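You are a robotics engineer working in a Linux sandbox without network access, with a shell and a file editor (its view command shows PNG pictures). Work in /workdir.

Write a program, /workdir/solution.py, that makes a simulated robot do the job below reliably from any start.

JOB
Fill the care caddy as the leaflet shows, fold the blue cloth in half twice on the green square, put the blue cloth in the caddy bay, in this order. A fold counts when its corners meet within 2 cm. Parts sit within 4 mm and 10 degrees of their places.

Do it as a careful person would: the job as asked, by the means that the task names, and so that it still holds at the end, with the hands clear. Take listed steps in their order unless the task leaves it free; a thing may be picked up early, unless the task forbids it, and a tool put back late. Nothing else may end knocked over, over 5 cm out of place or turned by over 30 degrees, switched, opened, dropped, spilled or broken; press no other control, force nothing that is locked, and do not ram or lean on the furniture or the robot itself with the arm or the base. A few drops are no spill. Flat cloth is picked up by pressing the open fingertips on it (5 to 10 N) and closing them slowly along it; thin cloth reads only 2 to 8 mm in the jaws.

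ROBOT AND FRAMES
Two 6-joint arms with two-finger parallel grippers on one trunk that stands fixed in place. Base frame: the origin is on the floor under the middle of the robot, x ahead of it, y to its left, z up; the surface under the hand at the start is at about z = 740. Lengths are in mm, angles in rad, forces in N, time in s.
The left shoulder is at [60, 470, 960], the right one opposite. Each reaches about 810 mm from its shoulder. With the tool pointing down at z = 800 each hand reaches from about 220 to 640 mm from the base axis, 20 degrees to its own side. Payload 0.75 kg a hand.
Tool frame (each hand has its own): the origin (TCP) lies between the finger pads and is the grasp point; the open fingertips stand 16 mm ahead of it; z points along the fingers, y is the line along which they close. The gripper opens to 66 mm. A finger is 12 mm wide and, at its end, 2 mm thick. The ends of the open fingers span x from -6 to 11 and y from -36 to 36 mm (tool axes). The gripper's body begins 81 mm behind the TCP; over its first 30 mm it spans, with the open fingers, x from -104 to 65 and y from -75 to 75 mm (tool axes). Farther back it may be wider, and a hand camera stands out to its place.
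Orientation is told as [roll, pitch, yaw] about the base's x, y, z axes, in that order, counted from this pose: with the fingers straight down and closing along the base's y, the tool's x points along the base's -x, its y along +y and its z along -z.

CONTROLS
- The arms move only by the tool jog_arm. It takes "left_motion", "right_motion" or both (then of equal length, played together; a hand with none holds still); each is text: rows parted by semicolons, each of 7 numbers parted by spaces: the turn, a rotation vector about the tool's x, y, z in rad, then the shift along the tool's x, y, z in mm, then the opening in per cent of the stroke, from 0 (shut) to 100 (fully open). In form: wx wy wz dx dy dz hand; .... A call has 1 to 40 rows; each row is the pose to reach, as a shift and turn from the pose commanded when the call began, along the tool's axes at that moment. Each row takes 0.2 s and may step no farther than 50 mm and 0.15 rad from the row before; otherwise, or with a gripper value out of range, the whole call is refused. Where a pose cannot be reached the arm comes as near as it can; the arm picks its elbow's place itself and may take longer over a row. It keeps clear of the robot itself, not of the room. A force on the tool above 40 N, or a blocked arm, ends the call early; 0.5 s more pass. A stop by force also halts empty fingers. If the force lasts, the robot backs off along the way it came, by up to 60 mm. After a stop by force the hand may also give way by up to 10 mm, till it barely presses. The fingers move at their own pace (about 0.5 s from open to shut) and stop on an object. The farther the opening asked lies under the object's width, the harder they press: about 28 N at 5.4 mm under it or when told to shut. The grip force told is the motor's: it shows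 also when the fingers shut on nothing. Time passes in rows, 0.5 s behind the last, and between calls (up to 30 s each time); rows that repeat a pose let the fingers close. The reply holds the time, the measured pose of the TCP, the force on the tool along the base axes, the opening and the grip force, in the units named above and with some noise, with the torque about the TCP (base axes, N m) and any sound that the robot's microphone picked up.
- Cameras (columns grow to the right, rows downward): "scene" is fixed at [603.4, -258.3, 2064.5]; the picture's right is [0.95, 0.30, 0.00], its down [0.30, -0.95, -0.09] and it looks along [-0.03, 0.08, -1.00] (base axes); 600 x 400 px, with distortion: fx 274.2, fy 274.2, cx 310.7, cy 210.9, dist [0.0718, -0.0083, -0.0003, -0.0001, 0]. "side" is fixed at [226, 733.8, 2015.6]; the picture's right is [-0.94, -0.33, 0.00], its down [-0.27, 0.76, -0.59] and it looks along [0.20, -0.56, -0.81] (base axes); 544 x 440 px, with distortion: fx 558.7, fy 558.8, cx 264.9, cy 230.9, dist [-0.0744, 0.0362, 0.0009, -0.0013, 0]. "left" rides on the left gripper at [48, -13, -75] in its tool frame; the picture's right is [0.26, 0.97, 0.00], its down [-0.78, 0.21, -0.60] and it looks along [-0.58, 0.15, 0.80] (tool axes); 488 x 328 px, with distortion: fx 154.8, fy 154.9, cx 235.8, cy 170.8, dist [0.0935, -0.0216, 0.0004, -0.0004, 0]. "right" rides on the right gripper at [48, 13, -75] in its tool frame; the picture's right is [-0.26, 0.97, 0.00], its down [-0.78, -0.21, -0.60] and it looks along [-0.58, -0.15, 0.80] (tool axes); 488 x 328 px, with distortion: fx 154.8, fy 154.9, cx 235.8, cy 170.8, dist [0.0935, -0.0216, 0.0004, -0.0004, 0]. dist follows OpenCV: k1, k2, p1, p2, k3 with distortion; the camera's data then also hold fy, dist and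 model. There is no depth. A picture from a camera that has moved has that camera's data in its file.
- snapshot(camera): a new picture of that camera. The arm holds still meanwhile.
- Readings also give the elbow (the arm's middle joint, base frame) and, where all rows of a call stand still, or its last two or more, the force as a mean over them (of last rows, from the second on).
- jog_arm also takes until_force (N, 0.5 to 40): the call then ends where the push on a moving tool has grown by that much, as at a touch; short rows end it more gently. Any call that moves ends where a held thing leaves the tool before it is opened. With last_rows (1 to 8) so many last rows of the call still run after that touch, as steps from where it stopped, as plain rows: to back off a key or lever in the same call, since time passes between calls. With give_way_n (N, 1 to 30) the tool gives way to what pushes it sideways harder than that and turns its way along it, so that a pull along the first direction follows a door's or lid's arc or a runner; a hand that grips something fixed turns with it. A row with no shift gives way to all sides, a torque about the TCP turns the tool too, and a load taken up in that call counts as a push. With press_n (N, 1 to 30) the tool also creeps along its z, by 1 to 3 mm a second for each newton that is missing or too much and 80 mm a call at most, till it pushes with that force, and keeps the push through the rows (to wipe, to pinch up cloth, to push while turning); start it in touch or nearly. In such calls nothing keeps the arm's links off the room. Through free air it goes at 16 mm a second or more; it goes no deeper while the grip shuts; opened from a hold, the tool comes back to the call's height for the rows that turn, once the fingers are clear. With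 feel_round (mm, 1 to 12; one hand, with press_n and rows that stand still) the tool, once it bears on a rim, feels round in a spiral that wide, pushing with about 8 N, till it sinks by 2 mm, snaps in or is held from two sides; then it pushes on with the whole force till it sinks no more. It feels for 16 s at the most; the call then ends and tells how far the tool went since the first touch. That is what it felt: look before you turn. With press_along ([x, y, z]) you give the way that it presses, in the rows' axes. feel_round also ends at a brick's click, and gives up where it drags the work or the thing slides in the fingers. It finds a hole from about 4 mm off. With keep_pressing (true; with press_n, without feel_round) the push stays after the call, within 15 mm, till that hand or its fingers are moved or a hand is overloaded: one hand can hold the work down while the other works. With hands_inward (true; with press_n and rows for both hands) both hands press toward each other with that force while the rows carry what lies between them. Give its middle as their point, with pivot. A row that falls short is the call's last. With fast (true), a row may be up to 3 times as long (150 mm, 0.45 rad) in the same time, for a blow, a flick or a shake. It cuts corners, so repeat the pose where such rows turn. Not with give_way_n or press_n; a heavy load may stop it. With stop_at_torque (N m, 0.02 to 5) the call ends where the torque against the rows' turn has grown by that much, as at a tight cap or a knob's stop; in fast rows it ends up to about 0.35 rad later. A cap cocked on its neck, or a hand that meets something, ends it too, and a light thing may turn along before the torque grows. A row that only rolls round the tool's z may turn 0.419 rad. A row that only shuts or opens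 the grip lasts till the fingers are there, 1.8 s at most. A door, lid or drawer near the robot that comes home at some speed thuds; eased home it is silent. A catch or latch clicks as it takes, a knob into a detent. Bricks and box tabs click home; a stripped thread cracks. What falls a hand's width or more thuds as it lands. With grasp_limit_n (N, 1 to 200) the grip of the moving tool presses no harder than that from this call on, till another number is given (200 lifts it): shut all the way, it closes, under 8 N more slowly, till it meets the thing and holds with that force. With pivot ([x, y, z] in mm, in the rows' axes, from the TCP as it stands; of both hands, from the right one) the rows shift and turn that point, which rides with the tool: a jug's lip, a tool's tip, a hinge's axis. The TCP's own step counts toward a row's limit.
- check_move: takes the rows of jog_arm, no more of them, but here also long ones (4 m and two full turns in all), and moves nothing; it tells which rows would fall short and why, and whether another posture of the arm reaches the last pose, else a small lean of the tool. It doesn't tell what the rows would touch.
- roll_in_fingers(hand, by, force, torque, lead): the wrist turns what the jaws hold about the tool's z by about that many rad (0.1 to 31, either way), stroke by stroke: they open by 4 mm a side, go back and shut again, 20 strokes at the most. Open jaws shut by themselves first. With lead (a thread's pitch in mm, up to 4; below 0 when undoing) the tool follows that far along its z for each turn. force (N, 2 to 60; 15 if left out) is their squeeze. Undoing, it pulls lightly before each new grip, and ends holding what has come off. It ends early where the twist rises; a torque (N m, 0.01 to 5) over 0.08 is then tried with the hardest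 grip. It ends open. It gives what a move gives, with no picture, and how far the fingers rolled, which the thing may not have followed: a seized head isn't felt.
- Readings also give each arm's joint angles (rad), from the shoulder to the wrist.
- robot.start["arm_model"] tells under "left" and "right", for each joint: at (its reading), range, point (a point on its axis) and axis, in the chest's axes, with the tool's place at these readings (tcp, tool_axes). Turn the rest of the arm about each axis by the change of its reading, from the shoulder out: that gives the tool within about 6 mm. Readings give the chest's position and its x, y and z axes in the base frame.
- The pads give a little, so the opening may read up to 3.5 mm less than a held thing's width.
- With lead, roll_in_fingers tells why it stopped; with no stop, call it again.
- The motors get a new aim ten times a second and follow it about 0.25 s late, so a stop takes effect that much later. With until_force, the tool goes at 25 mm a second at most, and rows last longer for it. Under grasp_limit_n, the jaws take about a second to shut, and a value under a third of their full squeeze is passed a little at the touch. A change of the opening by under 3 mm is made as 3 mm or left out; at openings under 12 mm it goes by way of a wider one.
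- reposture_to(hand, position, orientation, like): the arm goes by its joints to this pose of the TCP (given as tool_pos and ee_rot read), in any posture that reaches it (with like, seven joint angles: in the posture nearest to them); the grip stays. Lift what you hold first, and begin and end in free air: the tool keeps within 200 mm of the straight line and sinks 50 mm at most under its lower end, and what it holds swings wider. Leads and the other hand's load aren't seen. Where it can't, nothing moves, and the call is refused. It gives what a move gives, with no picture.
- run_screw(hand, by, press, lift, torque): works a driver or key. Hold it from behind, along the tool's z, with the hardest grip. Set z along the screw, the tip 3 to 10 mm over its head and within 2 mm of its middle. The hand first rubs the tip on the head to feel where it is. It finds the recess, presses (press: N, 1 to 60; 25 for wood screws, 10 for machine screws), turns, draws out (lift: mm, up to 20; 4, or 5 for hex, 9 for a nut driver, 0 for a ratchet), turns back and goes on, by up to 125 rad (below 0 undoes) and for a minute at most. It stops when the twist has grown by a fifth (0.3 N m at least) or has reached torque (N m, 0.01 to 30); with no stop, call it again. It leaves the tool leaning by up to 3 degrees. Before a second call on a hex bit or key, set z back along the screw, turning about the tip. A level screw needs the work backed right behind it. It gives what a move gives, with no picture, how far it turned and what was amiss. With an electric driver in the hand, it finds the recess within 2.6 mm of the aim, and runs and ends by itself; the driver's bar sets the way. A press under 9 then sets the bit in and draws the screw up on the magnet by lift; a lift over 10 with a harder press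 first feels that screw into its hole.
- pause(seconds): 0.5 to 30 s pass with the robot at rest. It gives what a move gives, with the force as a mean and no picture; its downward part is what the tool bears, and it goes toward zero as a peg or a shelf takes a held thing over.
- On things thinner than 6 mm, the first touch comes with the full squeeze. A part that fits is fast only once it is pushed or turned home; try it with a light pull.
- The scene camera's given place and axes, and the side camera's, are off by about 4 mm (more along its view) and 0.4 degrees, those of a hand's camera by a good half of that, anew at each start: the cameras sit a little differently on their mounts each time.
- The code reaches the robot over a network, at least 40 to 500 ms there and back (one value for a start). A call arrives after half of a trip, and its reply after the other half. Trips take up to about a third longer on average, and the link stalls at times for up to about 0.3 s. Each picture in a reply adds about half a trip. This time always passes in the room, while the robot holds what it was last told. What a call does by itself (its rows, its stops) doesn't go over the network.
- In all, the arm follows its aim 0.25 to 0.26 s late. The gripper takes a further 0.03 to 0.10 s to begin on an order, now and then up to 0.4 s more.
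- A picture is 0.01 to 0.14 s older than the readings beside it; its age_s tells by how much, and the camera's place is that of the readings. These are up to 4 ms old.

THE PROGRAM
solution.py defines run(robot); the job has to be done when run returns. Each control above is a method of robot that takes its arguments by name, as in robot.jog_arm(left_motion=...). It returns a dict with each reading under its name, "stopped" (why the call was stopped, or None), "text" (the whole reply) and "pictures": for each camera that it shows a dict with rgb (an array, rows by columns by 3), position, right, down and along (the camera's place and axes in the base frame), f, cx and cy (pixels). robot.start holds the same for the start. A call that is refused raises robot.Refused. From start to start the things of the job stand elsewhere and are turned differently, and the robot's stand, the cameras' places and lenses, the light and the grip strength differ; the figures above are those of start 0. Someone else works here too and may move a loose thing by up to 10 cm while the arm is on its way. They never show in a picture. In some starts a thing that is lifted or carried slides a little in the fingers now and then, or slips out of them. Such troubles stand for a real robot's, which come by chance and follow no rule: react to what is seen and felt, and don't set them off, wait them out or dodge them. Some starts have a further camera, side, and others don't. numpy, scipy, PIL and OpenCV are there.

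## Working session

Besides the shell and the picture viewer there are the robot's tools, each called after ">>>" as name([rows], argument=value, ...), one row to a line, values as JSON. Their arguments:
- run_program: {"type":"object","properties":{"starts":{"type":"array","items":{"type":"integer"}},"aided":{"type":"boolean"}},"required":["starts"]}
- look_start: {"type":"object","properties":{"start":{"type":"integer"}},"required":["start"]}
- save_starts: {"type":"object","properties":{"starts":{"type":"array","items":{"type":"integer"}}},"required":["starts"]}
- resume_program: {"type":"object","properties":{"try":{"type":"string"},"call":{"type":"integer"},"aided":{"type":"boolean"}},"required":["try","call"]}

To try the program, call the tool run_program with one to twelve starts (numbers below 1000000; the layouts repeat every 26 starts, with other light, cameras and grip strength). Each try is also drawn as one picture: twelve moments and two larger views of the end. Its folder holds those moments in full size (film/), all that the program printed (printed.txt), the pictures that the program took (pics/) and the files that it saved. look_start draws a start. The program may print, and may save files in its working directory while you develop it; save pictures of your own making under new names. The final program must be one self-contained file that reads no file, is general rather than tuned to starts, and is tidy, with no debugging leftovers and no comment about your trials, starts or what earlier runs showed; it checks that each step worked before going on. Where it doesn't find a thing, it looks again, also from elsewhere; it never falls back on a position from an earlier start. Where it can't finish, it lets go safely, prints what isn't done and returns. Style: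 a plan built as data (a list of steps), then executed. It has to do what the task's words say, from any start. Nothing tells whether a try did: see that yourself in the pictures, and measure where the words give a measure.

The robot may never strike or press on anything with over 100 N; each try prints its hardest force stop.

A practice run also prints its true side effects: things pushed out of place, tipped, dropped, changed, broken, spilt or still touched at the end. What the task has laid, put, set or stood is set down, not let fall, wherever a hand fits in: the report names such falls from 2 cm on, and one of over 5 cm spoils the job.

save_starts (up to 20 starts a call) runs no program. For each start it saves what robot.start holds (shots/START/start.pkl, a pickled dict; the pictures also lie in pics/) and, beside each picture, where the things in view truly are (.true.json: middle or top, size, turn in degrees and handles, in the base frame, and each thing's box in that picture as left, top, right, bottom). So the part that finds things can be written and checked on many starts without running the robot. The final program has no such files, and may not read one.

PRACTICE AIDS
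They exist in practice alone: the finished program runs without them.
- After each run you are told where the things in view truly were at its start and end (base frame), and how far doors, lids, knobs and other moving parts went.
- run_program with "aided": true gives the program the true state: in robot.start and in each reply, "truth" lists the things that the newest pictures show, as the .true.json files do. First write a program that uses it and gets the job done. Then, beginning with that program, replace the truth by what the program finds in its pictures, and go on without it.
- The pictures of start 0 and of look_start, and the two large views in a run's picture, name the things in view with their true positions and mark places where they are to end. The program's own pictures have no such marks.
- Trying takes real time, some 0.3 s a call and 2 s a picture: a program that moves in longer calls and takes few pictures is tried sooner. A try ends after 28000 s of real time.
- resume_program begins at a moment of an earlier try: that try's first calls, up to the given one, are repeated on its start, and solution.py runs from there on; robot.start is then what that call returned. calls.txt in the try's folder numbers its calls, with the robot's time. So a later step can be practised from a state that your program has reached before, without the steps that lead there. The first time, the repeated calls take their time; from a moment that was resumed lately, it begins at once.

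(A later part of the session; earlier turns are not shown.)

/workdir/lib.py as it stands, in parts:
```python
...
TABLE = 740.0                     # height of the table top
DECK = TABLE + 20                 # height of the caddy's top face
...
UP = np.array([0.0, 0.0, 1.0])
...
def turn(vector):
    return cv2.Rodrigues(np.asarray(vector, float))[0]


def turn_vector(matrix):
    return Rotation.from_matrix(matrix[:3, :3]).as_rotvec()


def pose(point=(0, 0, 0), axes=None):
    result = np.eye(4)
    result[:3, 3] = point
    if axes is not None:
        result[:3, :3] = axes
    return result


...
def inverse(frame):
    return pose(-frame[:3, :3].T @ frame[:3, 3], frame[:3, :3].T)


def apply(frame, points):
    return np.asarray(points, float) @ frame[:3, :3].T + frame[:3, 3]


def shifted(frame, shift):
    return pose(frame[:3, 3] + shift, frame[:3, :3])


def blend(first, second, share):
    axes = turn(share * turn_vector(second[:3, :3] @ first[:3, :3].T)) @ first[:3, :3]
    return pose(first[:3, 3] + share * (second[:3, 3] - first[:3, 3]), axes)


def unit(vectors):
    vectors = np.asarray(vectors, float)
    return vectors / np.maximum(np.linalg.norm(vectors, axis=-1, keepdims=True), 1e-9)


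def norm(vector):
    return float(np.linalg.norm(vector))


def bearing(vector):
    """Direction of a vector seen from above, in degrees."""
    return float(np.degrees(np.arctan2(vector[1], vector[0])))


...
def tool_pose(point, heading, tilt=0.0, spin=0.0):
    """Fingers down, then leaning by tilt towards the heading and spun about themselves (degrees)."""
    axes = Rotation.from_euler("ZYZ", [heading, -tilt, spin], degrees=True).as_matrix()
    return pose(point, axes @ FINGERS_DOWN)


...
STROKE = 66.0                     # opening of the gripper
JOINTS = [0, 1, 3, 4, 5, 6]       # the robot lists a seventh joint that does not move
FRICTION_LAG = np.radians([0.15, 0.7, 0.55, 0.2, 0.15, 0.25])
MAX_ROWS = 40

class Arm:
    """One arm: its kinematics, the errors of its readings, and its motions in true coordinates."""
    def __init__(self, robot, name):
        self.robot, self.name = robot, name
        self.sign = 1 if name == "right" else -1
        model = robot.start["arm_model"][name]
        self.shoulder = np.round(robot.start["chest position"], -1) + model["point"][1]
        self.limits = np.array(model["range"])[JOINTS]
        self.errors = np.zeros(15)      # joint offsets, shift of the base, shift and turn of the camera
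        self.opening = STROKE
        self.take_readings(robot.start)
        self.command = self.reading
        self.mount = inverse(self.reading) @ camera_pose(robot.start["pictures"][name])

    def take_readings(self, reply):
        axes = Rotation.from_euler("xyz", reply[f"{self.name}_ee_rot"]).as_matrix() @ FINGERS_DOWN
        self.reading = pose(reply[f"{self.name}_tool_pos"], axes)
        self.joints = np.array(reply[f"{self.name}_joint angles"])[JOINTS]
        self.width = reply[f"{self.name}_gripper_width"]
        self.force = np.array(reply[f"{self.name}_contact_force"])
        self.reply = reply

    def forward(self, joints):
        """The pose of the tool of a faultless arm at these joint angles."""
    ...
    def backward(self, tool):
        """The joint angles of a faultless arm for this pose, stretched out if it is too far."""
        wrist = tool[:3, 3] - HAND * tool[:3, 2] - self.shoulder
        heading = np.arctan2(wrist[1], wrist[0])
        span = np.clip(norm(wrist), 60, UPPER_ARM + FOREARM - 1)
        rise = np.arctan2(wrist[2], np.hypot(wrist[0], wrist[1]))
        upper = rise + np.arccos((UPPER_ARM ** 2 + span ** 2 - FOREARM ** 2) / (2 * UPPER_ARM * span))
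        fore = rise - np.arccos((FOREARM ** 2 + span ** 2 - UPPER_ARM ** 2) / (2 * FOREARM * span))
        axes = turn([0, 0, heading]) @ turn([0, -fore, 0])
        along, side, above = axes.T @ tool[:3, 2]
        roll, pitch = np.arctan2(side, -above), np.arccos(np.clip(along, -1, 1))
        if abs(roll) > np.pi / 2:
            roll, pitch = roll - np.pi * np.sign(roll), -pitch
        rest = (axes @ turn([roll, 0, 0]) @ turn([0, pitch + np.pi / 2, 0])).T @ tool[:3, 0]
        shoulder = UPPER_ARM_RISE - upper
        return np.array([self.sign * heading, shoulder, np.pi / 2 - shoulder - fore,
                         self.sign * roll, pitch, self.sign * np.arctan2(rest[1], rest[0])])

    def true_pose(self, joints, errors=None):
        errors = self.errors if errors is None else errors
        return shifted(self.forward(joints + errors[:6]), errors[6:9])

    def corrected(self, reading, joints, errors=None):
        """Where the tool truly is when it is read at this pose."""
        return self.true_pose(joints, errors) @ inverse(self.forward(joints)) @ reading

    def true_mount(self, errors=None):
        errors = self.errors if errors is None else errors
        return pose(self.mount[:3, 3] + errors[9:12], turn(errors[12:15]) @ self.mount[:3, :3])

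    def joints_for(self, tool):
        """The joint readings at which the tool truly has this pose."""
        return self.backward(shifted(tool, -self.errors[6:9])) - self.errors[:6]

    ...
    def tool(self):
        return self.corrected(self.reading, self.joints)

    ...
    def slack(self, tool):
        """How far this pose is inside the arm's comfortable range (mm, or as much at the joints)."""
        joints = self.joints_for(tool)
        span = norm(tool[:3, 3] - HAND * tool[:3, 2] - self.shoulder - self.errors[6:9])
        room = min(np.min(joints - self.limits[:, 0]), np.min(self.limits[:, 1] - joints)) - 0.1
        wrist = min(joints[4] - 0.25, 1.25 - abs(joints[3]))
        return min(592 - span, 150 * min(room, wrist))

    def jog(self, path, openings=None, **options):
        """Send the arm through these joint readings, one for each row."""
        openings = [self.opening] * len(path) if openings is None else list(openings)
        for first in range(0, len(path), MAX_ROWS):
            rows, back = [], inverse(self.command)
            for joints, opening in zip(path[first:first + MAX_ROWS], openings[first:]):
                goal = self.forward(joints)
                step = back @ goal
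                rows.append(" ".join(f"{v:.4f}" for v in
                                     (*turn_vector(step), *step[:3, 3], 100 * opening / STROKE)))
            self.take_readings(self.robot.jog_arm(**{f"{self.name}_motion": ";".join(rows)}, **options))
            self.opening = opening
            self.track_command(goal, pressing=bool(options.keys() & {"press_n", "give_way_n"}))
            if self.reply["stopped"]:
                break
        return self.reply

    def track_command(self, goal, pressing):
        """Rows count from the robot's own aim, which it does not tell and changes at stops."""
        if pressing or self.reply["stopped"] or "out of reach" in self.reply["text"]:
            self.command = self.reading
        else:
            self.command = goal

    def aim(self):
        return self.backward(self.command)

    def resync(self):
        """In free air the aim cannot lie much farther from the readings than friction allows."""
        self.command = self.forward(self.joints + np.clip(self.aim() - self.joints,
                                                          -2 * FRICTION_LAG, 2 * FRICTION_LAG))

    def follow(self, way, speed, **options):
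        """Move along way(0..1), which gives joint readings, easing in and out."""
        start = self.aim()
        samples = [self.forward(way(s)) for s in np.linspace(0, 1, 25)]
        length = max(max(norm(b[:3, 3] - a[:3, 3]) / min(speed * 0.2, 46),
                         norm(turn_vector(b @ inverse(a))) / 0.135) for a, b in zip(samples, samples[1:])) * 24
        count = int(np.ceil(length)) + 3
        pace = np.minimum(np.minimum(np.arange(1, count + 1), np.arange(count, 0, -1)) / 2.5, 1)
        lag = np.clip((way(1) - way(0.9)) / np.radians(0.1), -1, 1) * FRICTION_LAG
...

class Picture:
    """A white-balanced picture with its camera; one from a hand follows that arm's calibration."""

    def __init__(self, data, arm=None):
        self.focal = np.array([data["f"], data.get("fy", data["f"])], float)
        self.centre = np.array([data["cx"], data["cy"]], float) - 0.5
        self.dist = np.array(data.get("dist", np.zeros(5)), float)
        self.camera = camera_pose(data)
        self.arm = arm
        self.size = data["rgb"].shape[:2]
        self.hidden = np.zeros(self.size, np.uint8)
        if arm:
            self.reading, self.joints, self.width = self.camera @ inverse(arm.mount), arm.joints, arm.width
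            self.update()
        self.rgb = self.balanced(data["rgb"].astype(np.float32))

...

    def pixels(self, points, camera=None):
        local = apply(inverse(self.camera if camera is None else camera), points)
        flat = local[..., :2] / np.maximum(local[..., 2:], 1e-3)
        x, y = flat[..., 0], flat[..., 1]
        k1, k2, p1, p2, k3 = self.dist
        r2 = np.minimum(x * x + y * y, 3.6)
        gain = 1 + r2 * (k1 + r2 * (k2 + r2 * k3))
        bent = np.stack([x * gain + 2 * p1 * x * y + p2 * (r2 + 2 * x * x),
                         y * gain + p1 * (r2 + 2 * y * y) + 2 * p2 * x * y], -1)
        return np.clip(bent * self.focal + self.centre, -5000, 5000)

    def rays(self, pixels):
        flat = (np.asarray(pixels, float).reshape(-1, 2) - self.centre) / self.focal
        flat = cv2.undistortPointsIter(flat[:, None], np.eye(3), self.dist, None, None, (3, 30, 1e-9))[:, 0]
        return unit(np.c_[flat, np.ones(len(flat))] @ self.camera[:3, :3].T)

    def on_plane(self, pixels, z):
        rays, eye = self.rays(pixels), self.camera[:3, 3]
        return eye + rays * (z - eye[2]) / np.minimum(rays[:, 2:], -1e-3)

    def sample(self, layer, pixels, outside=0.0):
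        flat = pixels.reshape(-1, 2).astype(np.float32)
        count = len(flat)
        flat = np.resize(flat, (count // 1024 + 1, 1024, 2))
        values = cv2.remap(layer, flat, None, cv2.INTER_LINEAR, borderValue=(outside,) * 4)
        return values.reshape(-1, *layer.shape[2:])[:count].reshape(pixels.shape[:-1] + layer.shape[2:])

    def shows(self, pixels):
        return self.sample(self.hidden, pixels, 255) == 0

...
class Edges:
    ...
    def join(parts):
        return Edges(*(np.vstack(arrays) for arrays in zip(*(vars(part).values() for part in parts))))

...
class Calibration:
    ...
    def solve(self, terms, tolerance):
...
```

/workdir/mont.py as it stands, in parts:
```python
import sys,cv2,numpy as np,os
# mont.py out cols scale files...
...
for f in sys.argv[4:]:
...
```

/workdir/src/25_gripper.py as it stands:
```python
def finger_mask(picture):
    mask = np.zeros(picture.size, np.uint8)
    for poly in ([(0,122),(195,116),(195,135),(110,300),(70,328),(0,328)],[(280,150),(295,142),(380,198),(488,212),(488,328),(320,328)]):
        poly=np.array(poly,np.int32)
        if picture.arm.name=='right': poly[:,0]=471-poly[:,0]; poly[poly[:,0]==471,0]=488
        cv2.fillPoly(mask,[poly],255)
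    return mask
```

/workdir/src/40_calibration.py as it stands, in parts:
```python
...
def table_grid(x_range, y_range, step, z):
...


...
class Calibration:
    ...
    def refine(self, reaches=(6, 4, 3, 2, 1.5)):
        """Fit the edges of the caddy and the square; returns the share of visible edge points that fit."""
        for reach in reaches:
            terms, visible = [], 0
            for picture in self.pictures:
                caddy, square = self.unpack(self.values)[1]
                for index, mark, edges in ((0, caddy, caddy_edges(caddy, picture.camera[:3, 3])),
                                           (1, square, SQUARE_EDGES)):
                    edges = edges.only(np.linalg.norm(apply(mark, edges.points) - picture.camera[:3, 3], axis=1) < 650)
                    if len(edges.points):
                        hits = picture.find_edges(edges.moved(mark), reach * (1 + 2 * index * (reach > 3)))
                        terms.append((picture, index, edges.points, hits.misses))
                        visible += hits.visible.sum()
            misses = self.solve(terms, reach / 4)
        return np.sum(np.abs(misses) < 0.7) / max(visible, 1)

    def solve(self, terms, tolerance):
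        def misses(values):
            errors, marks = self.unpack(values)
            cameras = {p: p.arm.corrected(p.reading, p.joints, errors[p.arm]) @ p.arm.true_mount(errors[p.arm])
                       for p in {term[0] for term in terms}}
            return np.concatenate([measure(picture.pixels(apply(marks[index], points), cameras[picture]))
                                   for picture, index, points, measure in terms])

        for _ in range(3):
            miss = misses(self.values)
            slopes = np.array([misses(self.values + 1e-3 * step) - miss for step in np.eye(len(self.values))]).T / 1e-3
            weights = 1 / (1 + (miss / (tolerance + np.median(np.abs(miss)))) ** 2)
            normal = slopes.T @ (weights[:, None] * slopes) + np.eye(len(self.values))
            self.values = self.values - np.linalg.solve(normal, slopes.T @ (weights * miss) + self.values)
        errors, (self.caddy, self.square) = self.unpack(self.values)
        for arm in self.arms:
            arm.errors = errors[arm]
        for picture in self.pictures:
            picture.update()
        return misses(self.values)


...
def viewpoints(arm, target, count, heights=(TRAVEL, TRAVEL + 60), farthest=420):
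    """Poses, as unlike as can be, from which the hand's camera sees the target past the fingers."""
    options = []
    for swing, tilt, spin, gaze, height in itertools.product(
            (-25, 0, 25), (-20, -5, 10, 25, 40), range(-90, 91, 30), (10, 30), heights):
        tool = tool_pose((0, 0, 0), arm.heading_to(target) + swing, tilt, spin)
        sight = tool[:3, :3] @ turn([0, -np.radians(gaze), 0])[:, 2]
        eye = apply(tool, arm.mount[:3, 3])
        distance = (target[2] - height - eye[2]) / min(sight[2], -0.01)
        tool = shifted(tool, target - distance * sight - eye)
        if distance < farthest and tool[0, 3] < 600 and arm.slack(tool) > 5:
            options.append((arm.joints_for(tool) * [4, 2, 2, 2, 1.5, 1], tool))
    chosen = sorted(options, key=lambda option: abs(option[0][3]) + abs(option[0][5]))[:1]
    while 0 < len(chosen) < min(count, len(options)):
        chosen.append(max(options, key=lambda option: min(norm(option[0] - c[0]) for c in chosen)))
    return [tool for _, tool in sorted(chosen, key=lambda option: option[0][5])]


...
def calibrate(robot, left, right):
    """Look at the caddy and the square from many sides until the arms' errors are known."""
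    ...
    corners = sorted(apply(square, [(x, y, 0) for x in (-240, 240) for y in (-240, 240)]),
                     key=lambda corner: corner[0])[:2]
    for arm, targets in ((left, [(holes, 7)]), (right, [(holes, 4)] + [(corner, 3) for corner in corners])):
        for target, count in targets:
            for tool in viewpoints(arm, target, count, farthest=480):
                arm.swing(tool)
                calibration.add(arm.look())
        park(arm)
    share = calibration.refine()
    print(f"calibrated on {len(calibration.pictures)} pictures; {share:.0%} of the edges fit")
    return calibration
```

View /workdir/v/a.png

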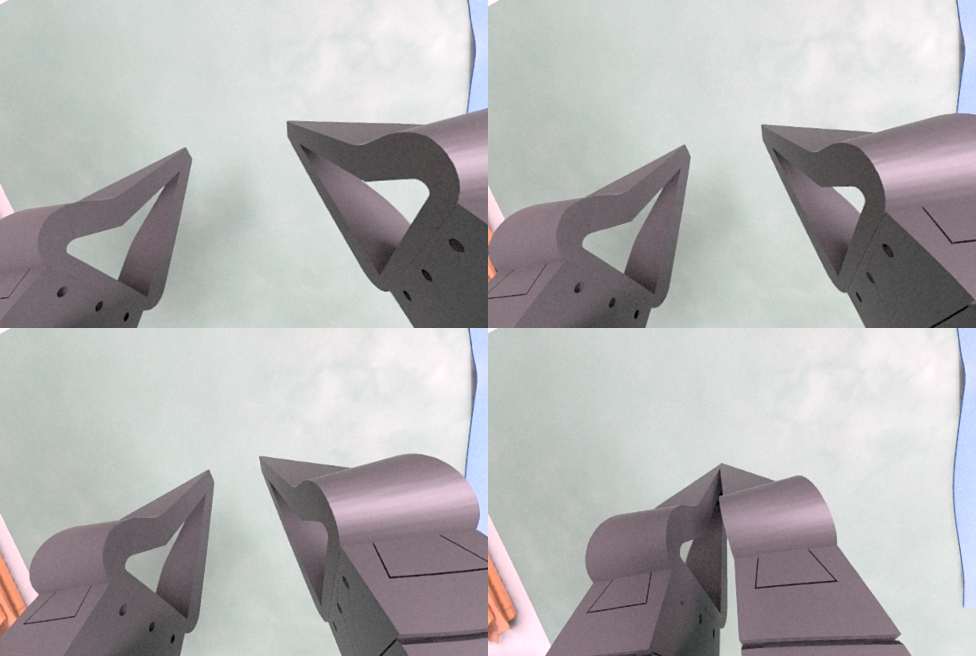

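```bash
cd /workdir; mkdir -p old; mv t[0-9]*.py t_cam.py cal.pkl old/; cp lib.py old/lib_v1.py
python - <<'E'
import re
s=open('src/20_arm.py').read()
s=s.replace('''FRICTION_LAG = np.radians([0.15, 0.7, 0.55, 0.2, 0.15, 0.25])
''','''SAG = np.radians([0.0, -0.22, -0.17, 0.0, 0.0, 0.0])        # how far a joint's aim has to lead it,
FRICTION = np.radians([0.17, 0.55, 0.3, 0.3, 0.2, 0.28])    # for its load and in the way it moves
''')
s=s.replace('''        if abs(roll) > np.pi / 2:
            roll, pitch = roll - np.pi * np.sign(roll), -pitch
''','')
s=s.replace("wrist = min(joints[4] - 0.25, 1.25 - abs(joints[3]))","wrist = min(joints[4] - 0.3, 2.2 - abs(joints[3]))")
s=s.replace('''        self.opening = STROKE
''','''        self.opening = STROKE
        self.white = white_of(robot.start["pictures"][name]["rgb"])
''')
i=s.index('    def jog(self')
s=s[:i]+'''    def jog(self, path, openings=None, **options):
        """Send the arm through these joint readings, one for each row."""
        openings = [self.opening] * len(path) if openings is None else list(openings)
        for first in range(0, len(path), MAX_ROWS):
            rows, back = [], inverse(self.command)
            for joints, opening in zip(path[first:first + MAX_ROWS], openings[first:]):
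                goal = self.forward(joints)
                step = back @ goal
                rows.append(" ".join(f"{v:.4f}" for v in
                                     (*turn_vector(step), *step[:3, 3], 100 * opening / STROKE)))
            self.take_readings(self.robot.jog_arm(**{f"{self.name}_motion": ";".join(rows)}, **options))
            self.opening = opening
            # Rows count from the robot's own aim, which it sets back to the reading when it cannot go on.
            halted = self.reply["stopped"] or "out of reach" in self.reply["text"]
            self.command = self.reading if halted or "press_n" in options else goal
            if halted:
                return False
        return True

    def aim(self):
        return self.backward(self.command)

    def resync(self):
        """In free air the aim cannot lie much farther from the readings than friction allows."""
        lead = np.clip(self.aim() - self.joints, SAG - 2.5 * FRICTION, SAG + 2.5 * FRICTION)
        self.command = self.forward(self.joints + lead)

    def follow(self, way, speed, keep_lead=False, **options):
        """Move along way(0..1), which gives joint readings, easing in and out."""
        shares = np.linspace(0, 1, 41)
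        samples = [self.forward(way(s)) for s in shares]
        times = np.cumsum([0] + [max(norm(b[:3, 3] - a[:3, 3]) / min(speed * 0.2, 44),
                                     norm(turn_vector(b @ inverse(a))) / 0.125, 1e-6)
                                 for a, b in zip(samples, samples[1:])])
        count = int(np.ceil(times[-1])) + 3
        pace = np.minimum(np.minimum(np.arange(1, count + 1), np.arange(count, 0, -1)) / 2.5, 1)
        first_lead, path = self.aim() - way(0), []
        for row, s in enumerate(np.interp(np.cumsum(pace) / pace.sum(), times / times[-1], shares)):
            moving = np.clip((way(s) - way(max(s - 0.1, 0))) / np.radians(0.1), -1, 1)
            taken_up = 0 if keep_lead else min((row + 1) / 4, 1)
            path.append(way(s) + (1 - taken_up) * first_lead + taken_up * (SAG + moving * FRICTION))
        return self.jog(path, **options)

    def arc(self, tool):
        """The shortest way of the joints to a pose, lifted where it would dip under its two ends."""
        start, goal, heights = self.joints, self.joints_for(tool), (self.tool[2, 3], tool[2, 3])

        def way(s):
            between = self.true_pose(start + s * (goal - start))
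            return self.joints_for(shifted(between, UP * max(np.interp(s, (0, 1), heights) - between[2, 3], 0)))
        return way

    def swing(self, tool, speed=220):
        arrived = self.follow(self.arc(tool), speed)
        self.resync()
        return arrived

    def trace(self, way, speed=150, **options):
        """Move the tool through the poses way(0..1), beginning where it is."""
        return self.follow(lambda s: self.joints_for(way(s)), speed, **options)

    def line(self, tool, speed=150, **options):
        start = self.tool
        return self.trace(lambda s: blend(start, tool, s), speed, **options)

    def creep(self, shift, speed=30, **options):
        """Go on by a short straight step with the joints loaded as they are."""
        return self.line(shifted(self.tool, shift), speed, keep_lead=True, **options)

    def settle(self, goal, point=(0, 0, 0), tolerance=0.6, tries=6):
        """Bring a point of the tool over the goal, mostly by the wrist, whose friction is the least."""
        def place(joints):
            return apply(self.true_pose(joints), point)[:2]

        for _ in range(tries):
            miss = (goal - apply(self.tool, point))[:2]
            if norm(miss) < tolerance:
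                break
            slopes = np.array([place(self.joints + 1e-4 * step) - place(self.joints) for step in np.eye(6)]).T / 1e-4
            freedom = np.array([0.15, 0.01, 0.03, 1.0, 1.0, 0.0])
            change = freedom * (slopes.T @ np.linalg.solve(slopes * freedom @ slopes.T, miss))
            way = np.sign(change) * (np.abs(change) > np.radians(0.07))
            lead = self.aim() - self.joints
            slackness = np.maximum(0.6 * FRICTION - way * (lead - SAG), 0)
            self.jog([self.aim() + 0.85 * change + way * slackness])
        return norm((goal - apply(self.tool, point))[:2])

    def set_opening(self, opening, rows=1, **options):
        openings = np.linspace(self.opening, opening, rows + 1)[1:]
        return self.jog([self.aim()] * rows, openings, **options)

    def look(self):
        return Picture(self.robot.snapshot(camera=self.name)["pictures"][self.name], self)


'''
open('src/20_arm.py','w').write(s)

open('src/25_gripper.py','w').write('''# ---------------------------------------------------------------- the gripper's shape, in the tool frame

FINGERTIP = 16.0
FINGER_SECTIONS = np.array([      # z, least x, greatest x, thickness
    (FINGERTIP, -5, 9, 2), (-28, -18, 22, 13), (-42, -23, 28, 22), (-56, -25, 29, 25), (-60, -19, 22, 23),
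    (-81, -19, 22, 20)], float)


def finger_corners(width, side):
    """The four corners of each cross-section of one finger."""
    return np.array([[(x, side * (width / 2 + y), z) for x in (low, high) for y in (0, thick)]
                     for z, low, high, thick in FINGER_SECTIONS])


def finger_mask(picture):
    """Where the fingers hide the room from their hand's camera."""
    mask = np.zeros(picture.size, np.uint8)
    for side in (-1, 1):
        sections = picture.pixels(apply(picture.tool, finger_corners(picture.width, side)))
        for pair in zip(sections, sections[1:]):
            cv2.fillConvexPoly(mask, cv2.convexHull(np.vstack(pair).round().astype(np.int32)), 255)
    return cv2.dilate(mask, np.ones((5, 5), np.uint8))


''')
s=open('src/30_picture.py').read()
s=s.replace('''class Picture:
    """A white-balanced picture with its camera; one from a hand follows that arm's calibration."""
''','''def white_of(rgb):
    """How a camera renders the light grey of the table, judged from the pale things in one picture."""
    pixels = rgb.reshape(-1, 3)[::5].astype(np.float32)
    bright, dim = pixels.max(1), pixels.min(1)
    pale = (bright - dim < 0.25 * bright) & (bright < 253)
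    if pale.sum() < 200:
        return np.full(3, max(np.percentile(bright, 90), 60), np.float32)
    cast = np.median(pixels[pale & (dim >= np.percentile(dim[pale], 75))], 0)
    return np.float32(cast / cast.mean() * max(np.percentile(dim, 94), 120))


class Picture:
    """A picture with its camera, scaled to make the table white; one from a hand follows its arm's calibration."""
''')
i=s.index('        self.size = data');j=s.index('    def pixels(')
s=s[:i]+'''        self.raw = data["rgb"]
        self.size = self.raw.shape[:2]
        if arm:
            self.reading, self.joints, self.width = self.camera @ inverse(arm.mount), arm.joints, arm.width
            self.update()
        else:
            self.hidden, self.rgb = np.zeros(self.size, np.uint8), self.raw / white_of(self.raw)

    def update(self):
        self.tool = self.arm.corrected(self.reading, self.joints)
        self.camera = self.tool @ self.arm.true_mount()
        self.hidden, self.rgb = finger_mask(self), self.raw / self.arm.white

    @property
    def eye(self):
        return self.camera[:3, 3]

'''+s[j:]
s=s.replace('''        rays, eye = self.rays(pixels), self.camera[:3, 3]
        return eye + rays * (z - eye[2]) / np.minimum(rays[:, 2:], -1e-3)''','''        rays = self.rays(pixels)
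        return self.eye + rays * (z - self.eye[2]) / np.minimum(rays[:, 2:], -1e-3)''')
open('src/30_picture.py','w').write(s)
E
cat > build.py <<'E'
"""build.py [exp.py]: write lib.py (all of src); solution.py is the clean program, or a dev runner if an experiment is given."""
import sys,glob
src=''.join(open(f).read() for f in sorted(glob.glob('/workdir/src/*.py'))).rstrip()+'\n'
open('/workdir/lib.py','w').write(src)
if len(sys.argv)>1:
    src="import sys\nsys.path.insert(0,'/workdir')\nfrom lib import *\nfrom dev.wrap import *\n"+open(sys.argv[1]).read()+'\n\nrun=recorded(run)\n'
open('/workdir/solution.py','w').write(src)
E
cat > dev/wrap.py <<'E'
import pickle, time, sys, traceback, glob, os
import numpy as np
np.set_printoptions(linewidth=200,suppress=True,precision=1)
class Rec:
    def __init__(s,robot): s._r=robot; s.start=robot.start; s.Refused=robot.Refused; s.log=[]; s.base=0; s.truth={t['name']:t for t in robot.start.get('truth',[])}
    def __reduce__(s): return (dict,())
    def __getattr__(s,n):
        if n.startswith('_'): raise AttributeError(n)
        def call(**kw):
            r=getattr(s._r,n)(**kw); s.log.append((n,kw,r))
            for t in r.get('truth',[]) or []: s.truth[t['name']]=t
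            extra=[l for l in r['text'].split('\n') if not l.startswith(('left_','right_','chest','clock','left joints','right joints','taken','stops so far'))]
            if extra or r['stopped']: print('   [%d]'%(s.base+len(s.log)),r['stopped'],extra)
            return r
        return call
    def checkpoint(s,state,name=''):
        import lib
        n=s.base+len(s.log); print(f'== checkpoint {n} {name}')
        pickle.dump((n,state,s.truth,s.log[-1][2].get('clock')),open(f'ck_{n:04d}.pkl','wb'))
    def restore(s,path):
        s.base,state,s.truth,_=pickle.load(open(path,'rb')); return state
def recorded(f):
    def g(robot):
        r=Rec(robot); t=time.time()
        try: f(r)
        except Exception: traceback.print_exc(file=sys.stdout)
        finally: pickle.dump((r.start,r.log),open('log.pkl','wb')); print('calls %d wall %.0f cpu %.0f'%(len(r.log),time.time()-t,time.process_time()))
    return g
E
cat > dev/view.py <<'E'
from lib import *
def bgr(p,gain=200,gam=.8): return (p.rgb[...,::-1].clip(0,9)**gam*gain).clip(0,255).astype(np.uint8).copy()
def grid(ims,cols,out='/workdir/v/a.png',sc=1):
    ims=[cv2.resize(i,None,fx=sc,fy=sc,interpolation=cv2.INTER_AREA if sc<1 else cv2.INTER_CUBIC) for i in ims]
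    H=max(i.shape[0] for i in ims);W=max(i.shape[1] for i in ims)
    ims=[cv2.copyMakeBorder(i,0,H-i.shape[0]+2,0,W-i.shape[1]+2,0) for i in ims]
    while len(ims)%cols: ims.append(ims[0]*0)
    cv2.imwrite(out,np.vstack([np.hstack(ims[i:i+cols]) for i in range(0,len(ims),cols)]))
def label(im,t,at=(3,12)): cv2.putText(im,str(t),at,0,.42,(0,0,0),3); cv2.putText(im,str(t),at,0,.42,(0,255,255),1); return im
def top(p,xr,yr,res=1.5,z=TABLE,gain=200):
    """view from above: x up, y to the left"""
    x,y=np.meshgrid(np.arange(xr[1],xr[0],-res),np.arange(yr[1],yr[0],-res),indexing='ij')
    uv=p.pixels(np.stack([x,y,x*0+z],-1)); im=p.sample(p.rgb,uv)*(0.3+0.7*p.shows(uv))[...,None]
    return (im[...,::-1].clip(0,9)**.8*gain).clip(0,255).astype(np.uint8).copy()
def top_px(P,xr,yr,res=1.5): return (int(round((yr[1]-P[1])/res)),int(round((xr[1]-P[0])/res)))
E
python build.py exp/model.py; cat > t.py <<'E'
from dev.view import *
import pickle
o=pickle.load(open('model2.pkl','rb')); ims=[]
for p in [o['open'][k] for k in (0,2,4)]+[o['grip'][0][0]]:
    im=bgr(p,220,.6); m=finger_mask(p); cv2.drawContours(im,cv2.findContours(m,cv2.RETR_LIST,1)[0],-1,(0,0,255),1); ims.append(im)
grid(ims,2)
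E
python t.py
```

```text
(no output)
```

View /workdir/v/a.png

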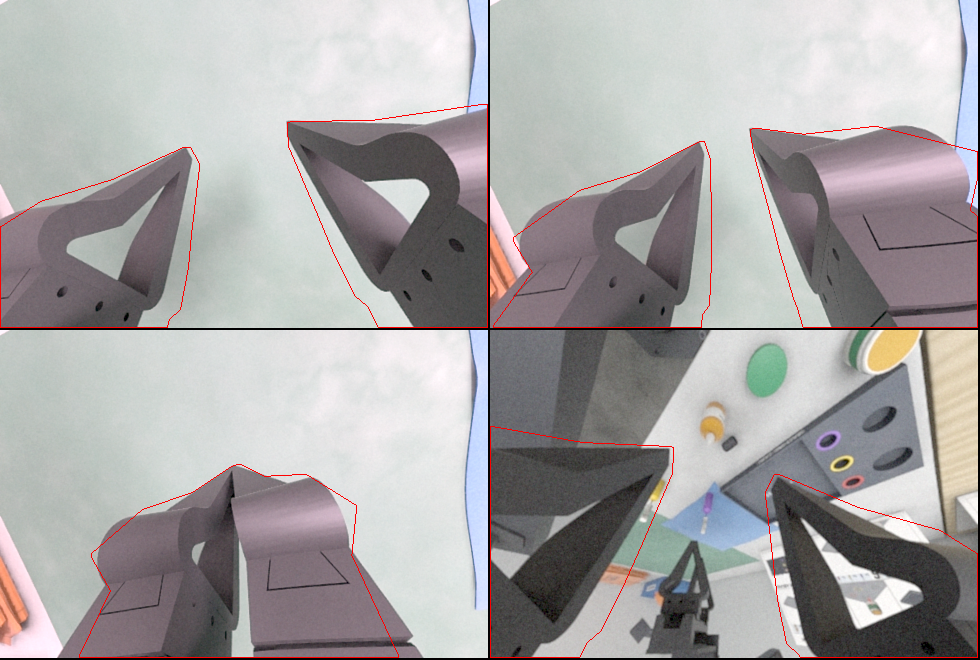

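```bash
cd /workdir; cat > src/25_gripper.py <<'E'
# ---------------------------------------------------------------- the gripper's shape and what it must keep off

FINGERTIP = 16.0
FINGER_SECTIONS = np.array([      # in the tool frame: z, least x, greatest x, inner face, outer face
    (FINGERTIP, -5, 9, 0, 3), (-28, -18, 23, 2, 15), (-40, -23, 29, 3, 25), (-56, -25, 29, 4, 26),
    (-60, -19, 22, 4, 25), (-81, -19, 22, 4, 23)], float)


def finger_corners(width, side):
    """The four corners of each cross-section of one finger."""
    return np.array([[(x, side * (width / 2 + y), z) for x in (low, high) for y in (inner, outer)]
                     for z, low, high, inner, outer in FINGER_SECTIONS])


def finger_mask(picture):
    """Where the fingers hide the room from their hand's camera."""
    mask = np.zeros(picture.size, np.uint8)
    for side in (-1, 1):
        sections = picture.pixels(apply(picture.tool, finger_corners(picture.width, side)))
        for pair in zip(sections, sections[1:]):
            cv2.fillConvexPoly(mask, cv2.convexHull(np.vstack(pair).round().astype(np.int32)), 255)
    return cv2.dilate(mask, np.ones((5, 5), np.uint8))


def box_points(*ranges, spacing=16):
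    axes = [np.linspace(low, high, int((high - low) / spacing) + 2) for low, high in ranges]
    points = np.stack(np.meshgrid(*axes), -1).reshape(-1, 3)
    return points[np.any((points == points.min(0)) | (points == points.max(0)), 1)]


HAND_POINTS = np.vstack([box_points((-25, 27), (-75, 75), (-102, -81)),                 # rail
                         box_points((-40, 25), (-30, 30), (-200, -102), spacing=30),    # motor and wrist
                         box_points((40, 65), (-24, 24), (-95, -70)),                   # camera
                         box_points((-108, -55), (-22, 22), (-140, -95), spacing=22)])  # bracket


def finger_points(width):
    """Points on the outer faces and the edges of both fingers."""
    points = []
    for side in (-1, 1):
        corners = finger_corners(width, side)
        corners = np.concatenate([corners, corners[:, 1::2].mean(1, keepdims=True)], 1)
        for first, second in zip(corners, corners[1:]):
            points += list(np.linspace(first, second, int((first[0, 2] - second[0, 2]) / 8) + 1, endpoint=False))
    return np.vstack(points)


@dataclass
class Block:
    """A box to keep off, or with round set an upright cylinder in its frame."""
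    frame: np.ndarray
    half: tuple
    round: bool = False

    def distance(self, points):
        local = np.abs(apply(inverse(self.frame), points))
        if self.round:
            local = np.stack([np.hypot(local[..., 0], local[..., 1]), local[..., 2]], -1)
        beyond = local - self.half
        return np.linalg.norm(np.maximum(beyond, 0), axis=-1) + np.minimum(beyond.max(-1), 0)


def clearance(points, blocks):
    return min(float(block.distance(points).min()) for block in blocks)


ROBOT_BLOCKS = [Block(pose([0, 0, 600]), (195, 700, 250)),
                *(Block(pose([60, y, 900]), (125, 130), round=True) for y in (470, -470))]


E
python - <<'E'
s=open('/workdir/src/40_calibration.py').read()
s=s.replace("picture.camera[:3, 3]","picture.eye")
s=s.replace('''        if distance < farthest and tool[0, 3] < 600 and arm.slack(tool) > 5:
''','''        if (distance < farthest and tool[0, 3] < 600 and arm.slack(tool) > 5 and abs(arm.joints_for(tool)[3]) < 1.25
                and clearance(apply(tool, np.vstack([HAND_POINTS, [0, 0, FINGERTIP]])), ROBOT_BLOCKS) > 45):
''')
s=s.replace('''    def solve(self, terms, tolerance):''','''    def balance(self):
        """Take each camera's white from the table beside the caddy."""
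        points = apply(self.caddy, table_grid((-220, -110), (-120, 150), 8, TABLE - DECK).reshape(-1, 3))
        for arm in self.arms:
            seen = np.vstack([p.sample(p.raw, p.pixels(points))[p.shows(p.pixels(points))]
                              for p in self.pictures if p.arm is arm]).astype(np.float32)
            if len(seen) > 200:
                arm.white = np.median(seen[seen.min(1) >= np.percentile(seen.min(1), 50)], 0)
        for picture in self.pictures:
            picture.update()

    def solve(self, terms, tolerance):''')
s=s.replace("    share = calibration.refine()","    calibration.balance()\n    share = calibration.refine()")
open('/workdir/src/40_calibration.py','w').write(s)
E
cat > exp/cloth1.py <<'E'
from dev.view import *
def run(robot):
    L,R=Arm(robot,'left'),Arm(robot,'right'); w0=L.white,R.white
    cal=calibrate(robot,L,R); th=robot.truth
    off=(cal.caddy[:3,3]-th['care caddy']['centre'])*[1,1,0]
    print('off',off,'sq',cal.square[:3,3]-th['green square']['top'],'white',w0,L.white,R.white)
    robot.checkpoint((L,R,cal,off),'calibrated')
    shots=[]
    def corners(tag,look=True):
        if look:
            R.swing(tool_pose([330,-560,1010],0,-20)); shots.append((tag,R.look()))
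        else: robot.snapshot(camera='scene')
        c=robot.truth['blue cloth']; print(tag,np.array(c['own_corners']).astype(int).tolist(),'top',c['top_z'],'open',c.get('lies_open'),{k:v for k,v in c.items() if k not in('own_corners','corners','name','box','top_z','lies_open','centre')})
        return np.array(c['own_corners'])+off
    def best(p,closing,tilt=0):
        opts=[tool_pose(p,closing-90+k,0) for k in(0,180)]
        return min(opts,key=lambda T:abs(R.joints_for(T)[5]))
    def pinch(p,closing,opening=40,force=7):
        T=best([p[0],p[1],TABLE+FINGERTIP+8],closing)
        R.opening=opening; R.swing(shifted(T,[0,0,60])); R.line(T,80); R.settle(T[:3,3],tolerance=1.5,tries=2)
        z0=R.tool[2,3]; R.set_opening(opening,12,press_n=force); z1=R.tool[2,3]; f=R.force
        R.set_opening(0,10,press_n=force)
        print('  pinch slack %.0f z %.1f %.1f %.1f'%(R.slack(T),z0,z1,R.tool[2,3]),'f',f,R.force,'w',R.width,'xy',R.tool[:2,3]-T[:2,3])
        return T
    def release(opening=30):
        print('  release at',R.tool[:3,3],'w',R.width); R.set_opening(opening,4); R.line(shifted(R.tool,[0,0,60]),80)
    c=corners('start')
    order=np.argsort(c[:,1]); a,b=c[order[:2]]; mid=c.mean(0); edge=(a+b)/2; inward=unit(mid-edge)
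    p=edge+25*inward
    T=pinch(p,bearing(inward)+(90 if robot.start['left_tool_pos'][0]>335 else 0))
    R.line(shifted(R.tool,[0,0,20]),60); shots.append(('lifted',R.look())); print('  w',R.width)
    goal=np.array([480,cal.square[1,3]-130,TABLE+FINGERTIP+20])
    G=pose(goal,turn([0,0,np.radians(90-bearing(inward))])@T[:3,:3])
    R.line(G,80); shots.append(('dragged',R.look())); R.line(shifted(G,[0,0,-16]),40); release()
    c=corners('on square')
    robot.checkpoint((L,R,cal,off),'on square')
    # fold: far edge to the near edge by its middle
    order=np.argsort(c[:,0]); near=c[order[:2]].mean(0); far=c[order[2:]].mean(0); d=unit(near-far)
    p=far+20*d; q=near-20*d
    T=pinch(p,bearing(d)+90,30); S=R.tool; span=norm((q-p)[:2])
    R.trace(lambda s: shifted(S,(q-p)*[1,1,0]*(1-np.cos(np.pi*s))/2+UP*(0.38*span*np.sin(np.pi*s)+8*s)),80)
    release(); c=corners('folded')
    grid([label(bgr(p),t) for t,p in shots],3,'shots.png')
    pickle.dump(shots,open('shots.pkl','wb'))
E
python build.py exp/cloth1.py; python -c "import lib"
```

```text
(no output)
```

>>> run_program(starts=[17,24,18], aided=true)

```text
start 17: the program ran to its end; ended at 180 s after 67 calls; force stops 0; side effects: none; picture: runs/007_start17/film.png
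truly, at the start (base frame, mm): grease tub middle [304.0, 247.0, 764.0], turned -153.0 degrees; oil bottle middle [340.0, 52.0, 785.0], turned 85.0 degrees; red nozzle brush middle [304.0, -119.0, 793.0], turned -68.0 degrees; yellow nozzle brush middle [351.0, -175.0, 793.0], turned -68.0 degrees; purple nozzle brush middle [365.0, -14.0, 793.0], turned -91.0 degrees; grease tub lid middle [341.0, 133.0, 746.0], turned -138.0 degrees; oil bottle cap middle [418.0, -79.0, 749.0], turned 69.0 degrees; blue cloth middle [518.0, -222.0, 741.0], its own corners [[336.0, -131.0, 741.0], [422.0, -394.0, 741.0], [692.0, -310.0, 741.0], [601.0, -47.0, 743.0]], 100% lying open; green square top [577.0, -565.0, 740.0], turned 90.0 degrees; caddy bay top [512.0, 50.0, 744.0], turned 90.0 degrees; care caddy middle [512.0, 105.0, 750.0], turned -90.0 degrees
truly, at the end (base frame, mm): grease tub middle [304.0, 247.0, 764.0], turned -153.0 degrees; oil bottle middle [340.0, 52.0, 785.0], turned 85.0 degrees; red nozzle brush middle [304.0, -119.0, 793.0], turned -68.0 degrees; yellow nozzle brush middle [351.0, -175.0, 793.0], turned -68.0 degrees; purple nozzle brush middle [365.0, -14.0, 793.0], turned -91.0 degrees; grease tub lid middle [341.0, 133.0, 746.0], turned -138.0 degrees; oil bottle cap middle [418.0, -79.0, 749.0], turned 69.0 degrees; blue cloth middle [441.0, -446.0, 741.0], its own corners [[244.0, -397.0, 741.0], [389.0, -636.0, 741.0], [616.0, -490.0, 753.0], [489.0, -260.0, 743.0]], 99% lying open; green square top [577.0, -565.0, 740.0], turned 90.0 degrees; caddy bay top [512.0, 50.0, 744.0], turned 90.0 degrees; seal tin middle [472.0, 668.0, 750.0], turned -78.0 degrees; fuse carton middle [562.0, 663.0, 750.0], turned -96.0 degrees; white spares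 box right front ear middle [479.0, 771.0, 741.0], turned to -0.0 degrees (shut 90.0, open 0.0); filter cartridge middle [652.0, 668.0, 750.0], turned -90.0 degrees; care caddy middle [512.0, 105.0, 750.0], turned -90.0 degrees
truly, parts that move: white spares box right front ear turns from 90 (shut) to 0 (open) degrees: -0 at the start, -0 to -0 on the way, -0 at the end; white spares box right side turns from 90 (shut) to 0 (open) degrees: -0 at the start, -0 to -0 on the way, -0 at the end; white spares box right back ear turns from 90 (shut) to 0 (open) degrees: 0 at the start, 0 to 0 on the way, 0 at the end
calibrated on 17 pictures; 43% of the edges fit
off [3.3 1.6 0. ] sq [7.5 5.1 0. ] white (array([203. , 204.1, 201.9], dtype=float32), array([208.2, 211.3, 213.4], dtype=float32)) [190. 192. 190.] [213. 217. 220.]
== checkpoint 39 calibrated
start [[336, -131, 741], [422, -394, 741], [692, -310, 741], [601, -47, 743]] top 749.0 open 1.0 {}
  pinch slack 45 z 766.4 766.4 765.4 f [ 4.7  2.5 10.3] [ 0.9  1.1 10.5] w 0.0 xy [-0.9 -0.6]
  w 0.0
  release at [ 473.8 -690.5  762.6] w 0.0
on square [[249, -396, 741], [380, -642, 741], [616, -504, 742], [495, -267, 743]] top 745.0 open 1.0 {}
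== checkpoint 56 on square
  pinch slack 56 z 765.6 765.6 764.9 f [ 2.8 -1.4 10.7] [-3.  -2.3 11. ] w 0.0 xy [-0.7 -3.4]
  release at [ 332.2 -510.2  769.5] w 0.0
folded [[244, -397, 741], [389, -636, 741], [616, -490, 753], [489, -260, 743]] top 754.0 open 0.99 {}
calls 67 wall 218 cpu 7

start 24: the program ran to its end; ended at 172 s after 64 calls; force stops 0; side effects: none; picture: runs/007_start24/film.png
truly, at the start (base frame, mm): grease tub middle [373.0, 199.0, 764.0], turned 75.0 degrees; oil bottle middle [365.0, 24.0, 785.0], turned -178.0 degrees; red nozzle brush middle [331.0, -69.0, 793.0], turned -57.0 degrees; yellow nozzle brush middle [345.0, -159.0, 793.0], turned -97.0 degrees; purple nozzle brush middle [284.0, -88.0, 793.0], turned -58.0 degrees; grease tub lid middle [318.0, 100.0, 746.0], turned 104.0 degrees; oil bottle cap middle [329.0, -208.0, 749.0], turned 140.0 degrees; blue cloth middle [506.0, -219.0, 741.0], its own corners [[357.0, -76.0, 741.0], [363.0, -357.0, 741.0], [646.0, -356.0, 741.0], [641.0, -76.0, 743.0]], 100% lying open; green square top [577.0, -565.0, 740.0], turned 90.0 degrees; caddy bay top [512.0, 50.0, 744.0], turned 90.0 degrees; care caddy middle [512.0, 105.0, 750.0], turned -90.0 degrees; caddy leaflet middle [747.0, 32.0, 873.0], turned -91.0 degrees
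truly, at the end (base frame, mm): grease tub middle [373.0, 199.0, 764.0], turned 75.0 degrees; oil bottle middle [365.0, 24.0, 785.0], turned -178.0 degrees; red nozzle brush middle [331.0, -69.0, 793.0], turned -57.0 degrees; yellow nozzle brush middle [345.0, -159.0, 793.0], turned -97.0 degrees; purple nozzle brush middle [284.0, -88.0, 793.0], turned -58.0 degrees; grease tub lid middle [318.0, 100.0, 746.0], turned 104.0 degrees; oil bottle cap middle [329.0, -208.0, 749.0], turned 140.0 degrees; blue cloth middle [405.0, -585.0, 747.0], its own corners [[328.0, -444.0, 741.0], [346.0, -723.0, 741.0], [486.0, -566.0, 741.0], [457.0, -595.0, 743.0]], 43% lying open; green square top [577.0, -565.0, 740.0], turned 90.0 degrees; caddy bay top [512.0, 50.0, 744.0], turned 90.0 degrees; seal tin middle [472.0, 667.0, 750.0], turned -78.0 degrees; fuse carton middle [562.0, 663.0, 750.0], turned -96.0 degrees; white spares box right front ear middle [480.0, 770.0, 741.0], turned to -0.0 degrees (shut 90.0, open 0.0); care caddy middle [512.0, 105.0, 750.0], turned -90.0 degrees; filter cartridge middle [652.0, 668.0, 750.0], turned -90.0 degrees
truly, parts that move: white spares box right front ear turns from 90 (shut) to 0 (open) degrees: -0 at the start, -0 to -0 on the way, -0 at the end
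calibrated on 17 pictures; 69% of the edges fit
off [3.9 1.2 0. ] sq [ 0.6 -1.7  0. ] white (array([192.6, 201. , 209.4], dtype=float32), array([219.7, 231.4, 238.9], dtype=float32)) [200. 210. 218.] [206. 217. 224.]
== checkpoint 38 calibrated
start [[357, -76, 741], [363, -357, 741], [646, -356, 741], [641, -76, 743]] top 747.0 open 1.0 {}
  pinch slack 67 z 759.2 756.8 756.8 f [-2.3 -0.4 12.1] [-0.4 -0.4 10.7] w 2.3 xy [3.7 1.5]
  w 2.3
  release at [ 476.5 -694.5  754.9] w 2.3
on square [[356, -438, 741], [353, -718, 741], [605, -732, 741], [611, -451, 743]] top 762.0 open 0.94 {}
== checkpoint 54 on square
  pinch slack 32 z 755.4 755.2 755.1 f [-8.8  3.7 10.8] [ 4.  -1.8 10.9] w 7.6 xy [3.8 0. ]
  release at [ 379.7 -578.4  760.6] w 2.1
folded [[328, -444, 741], [346, -723, 741], [486, -566, 741], [457, -595, 743]] top 773.0 open 0.43 {}
calls 64 wall 232 cpu 7

start 18: the program ran to its end; ended at 180 s after 64 calls; force stops 1, the hardest at 40 N; side effects: none; picture: runs/007_start18/film.png
truly, at the start (base frame, mm): grease tub middle [316.0, 222.0, 764.0], turned -99.0 degrees; oil bottle middle [379.0, -41.0, 785.0], turned 152.0 degrees; red nozzle brush middle [286.0, -123.0, 793.0], turned -121.0 degrees; yellow nozzle brush middle [343.0, -230.0, 793.0], turned -63.0 degrees; purple nozzle brush middle [282.0, -62.0, 793.0], turned -103.0 degrees; grease tub lid middle [363.0, 36.0, 746.0], turned 99.0 degrees; oil bottle cap middle [374.0, 186.0, 749.0], turned 131.0 degrees; blue cloth middle [495.0, -223.0, 741.0], its own corners [[364.0, -64.0, 741.0], [336.0, -344.0, 741.0], [618.0, -376.0, 741.0], [645.0, -97.0, 743.0]], 100% lying open; green square top [577.0, -565.0, 740.0], turned 90.0 degrees; caddy bay top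 [512.0, 50.0, 744.0], turned 90.0 degrees; care caddy middle [512.0, 105.0, 750.0], turned -90.0 degrees
truly, at the end (base frame, mm): grease tub middle [316.0, 222.0, 764.0], turned -99.0 degrees; oil bottle middle [379.0, -41.0, 785.0], turned 152.0 degrees; red nozzle brush middle [286.0, -123.0, 793.0], turned -121.0 degrees; yellow nozzle brush middle [343.0, -230.0, 793.0], turned -63.0 degrees; purple nozzle brush middle [282.0, -62.0, 793.0], turned -103.0 degrees; grease tub lid middle [363.0, 36.0, 746.0], turned 99.0 degrees; oil bottle cap middle [374.0, 186.0, 749.0], turned 131.0 degrees; blue cloth middle [501.0, -221.0, 741.0], its own corners [[366.0, -65.0, 741.0], [348.0, -347.0, 741.0], [624.0, -369.0, 741.0], [648.0, -92.0, 743.0]], 100% lying open; green square top [577.0, -565.0, 740.0], turned 90.0 degrees; caddy bay top [512.0, 50.0, 744.0], turned 90.0 degrees; seal tin middle [472.0, 667.0, 750.0], turned -78.0 degrees; fuse carton middle [562.0, 663.0, 750.0], turned -96.0 degrees; white spares box right front ear middle [480.0, 770.0, 741.0], turned to -0.0 degrees (shut 90.0, open 0.0); care caddy middle [512.0, 105.0, 750.0], turned -90.0 degrees; filter cartridge middle [652.0, 668.0, 750.0], turned -90.0 degrees
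truly, parts that move: white spares box right front ear turns from 90 (shut) to 0 (open) degrees: -0 at the start, -0 to -0 on the way, -0 at the end; white spares box right side turns from 90 (shut) to 0 (open) degrees: -0 at the start, -0 to -0 on the way, -0 at the end; white spares box right back ear turns from 90 (shut) to 0 (open) degrees: 0 at the start, 0 to 0 on the way, 0 at the end
calibrated on 17 pictures; 68% of the edges fit
off [-1.7 -1.9  0. ] sq [-5.9 -4.2  0. ] white (array([260. , 235.5, 215.5], dtype=float32), array([181.4, 179.4, 170.3], dtype=float32)) [248. 226. 206.] [202. 200. 191.]
== checkpoint 38 calibrated
start [[364, -64, 741], [336, -344, 741], [618, -376, 741], [645, -97, 743]] top 743.0 open 1.0 {}
  pinch slack 72 z 764.3 758.1 758.2 f [-0.2  0.6 11.7] [-2.4 -1.9 11.7] w 0.0 xy [ 2.4 -1.5]
  w 0.0
  release at [ 474.6 -695.2  757.4] w 0.0
   [50] stopped in row 4 (right hand): the force on the tool passed its limit at 40 N (the readings are from after the stop); the commanded pose is now the measured one ['stopped in row 4 (right hand): the force on the tool passed its limit at 40 N (the readings are from after the stop); the commanded pose is now the measured one']
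on square [[364, -65, 741], [338, -345, 741], [611, -378, 741], [645, -99, 743]] top 749.0 open 1.0 {}
== checkpoint 53 on square
  pinch slack -7 z 767.7 759.1 759.1 f [-17.4  -7.6  11.3] [-13.2  -6.7  10.1] w 1.0 xy [12.5  4.1]
  release at [ 379.  -207.4  760.5] w 0.0
folded [[366, -65, 741], [348, -347, 741], [624, -369, 741], [648, -92, 743]] top 746.0 open 1.0 {}
calls 64 wall 192 cpu 7
```

```bash
cd /workdir; python mont.py v/a.png 1 0.8 runs/007_start24/shots.png runs/007_start17/shots.png
```

```text
(no output)
```

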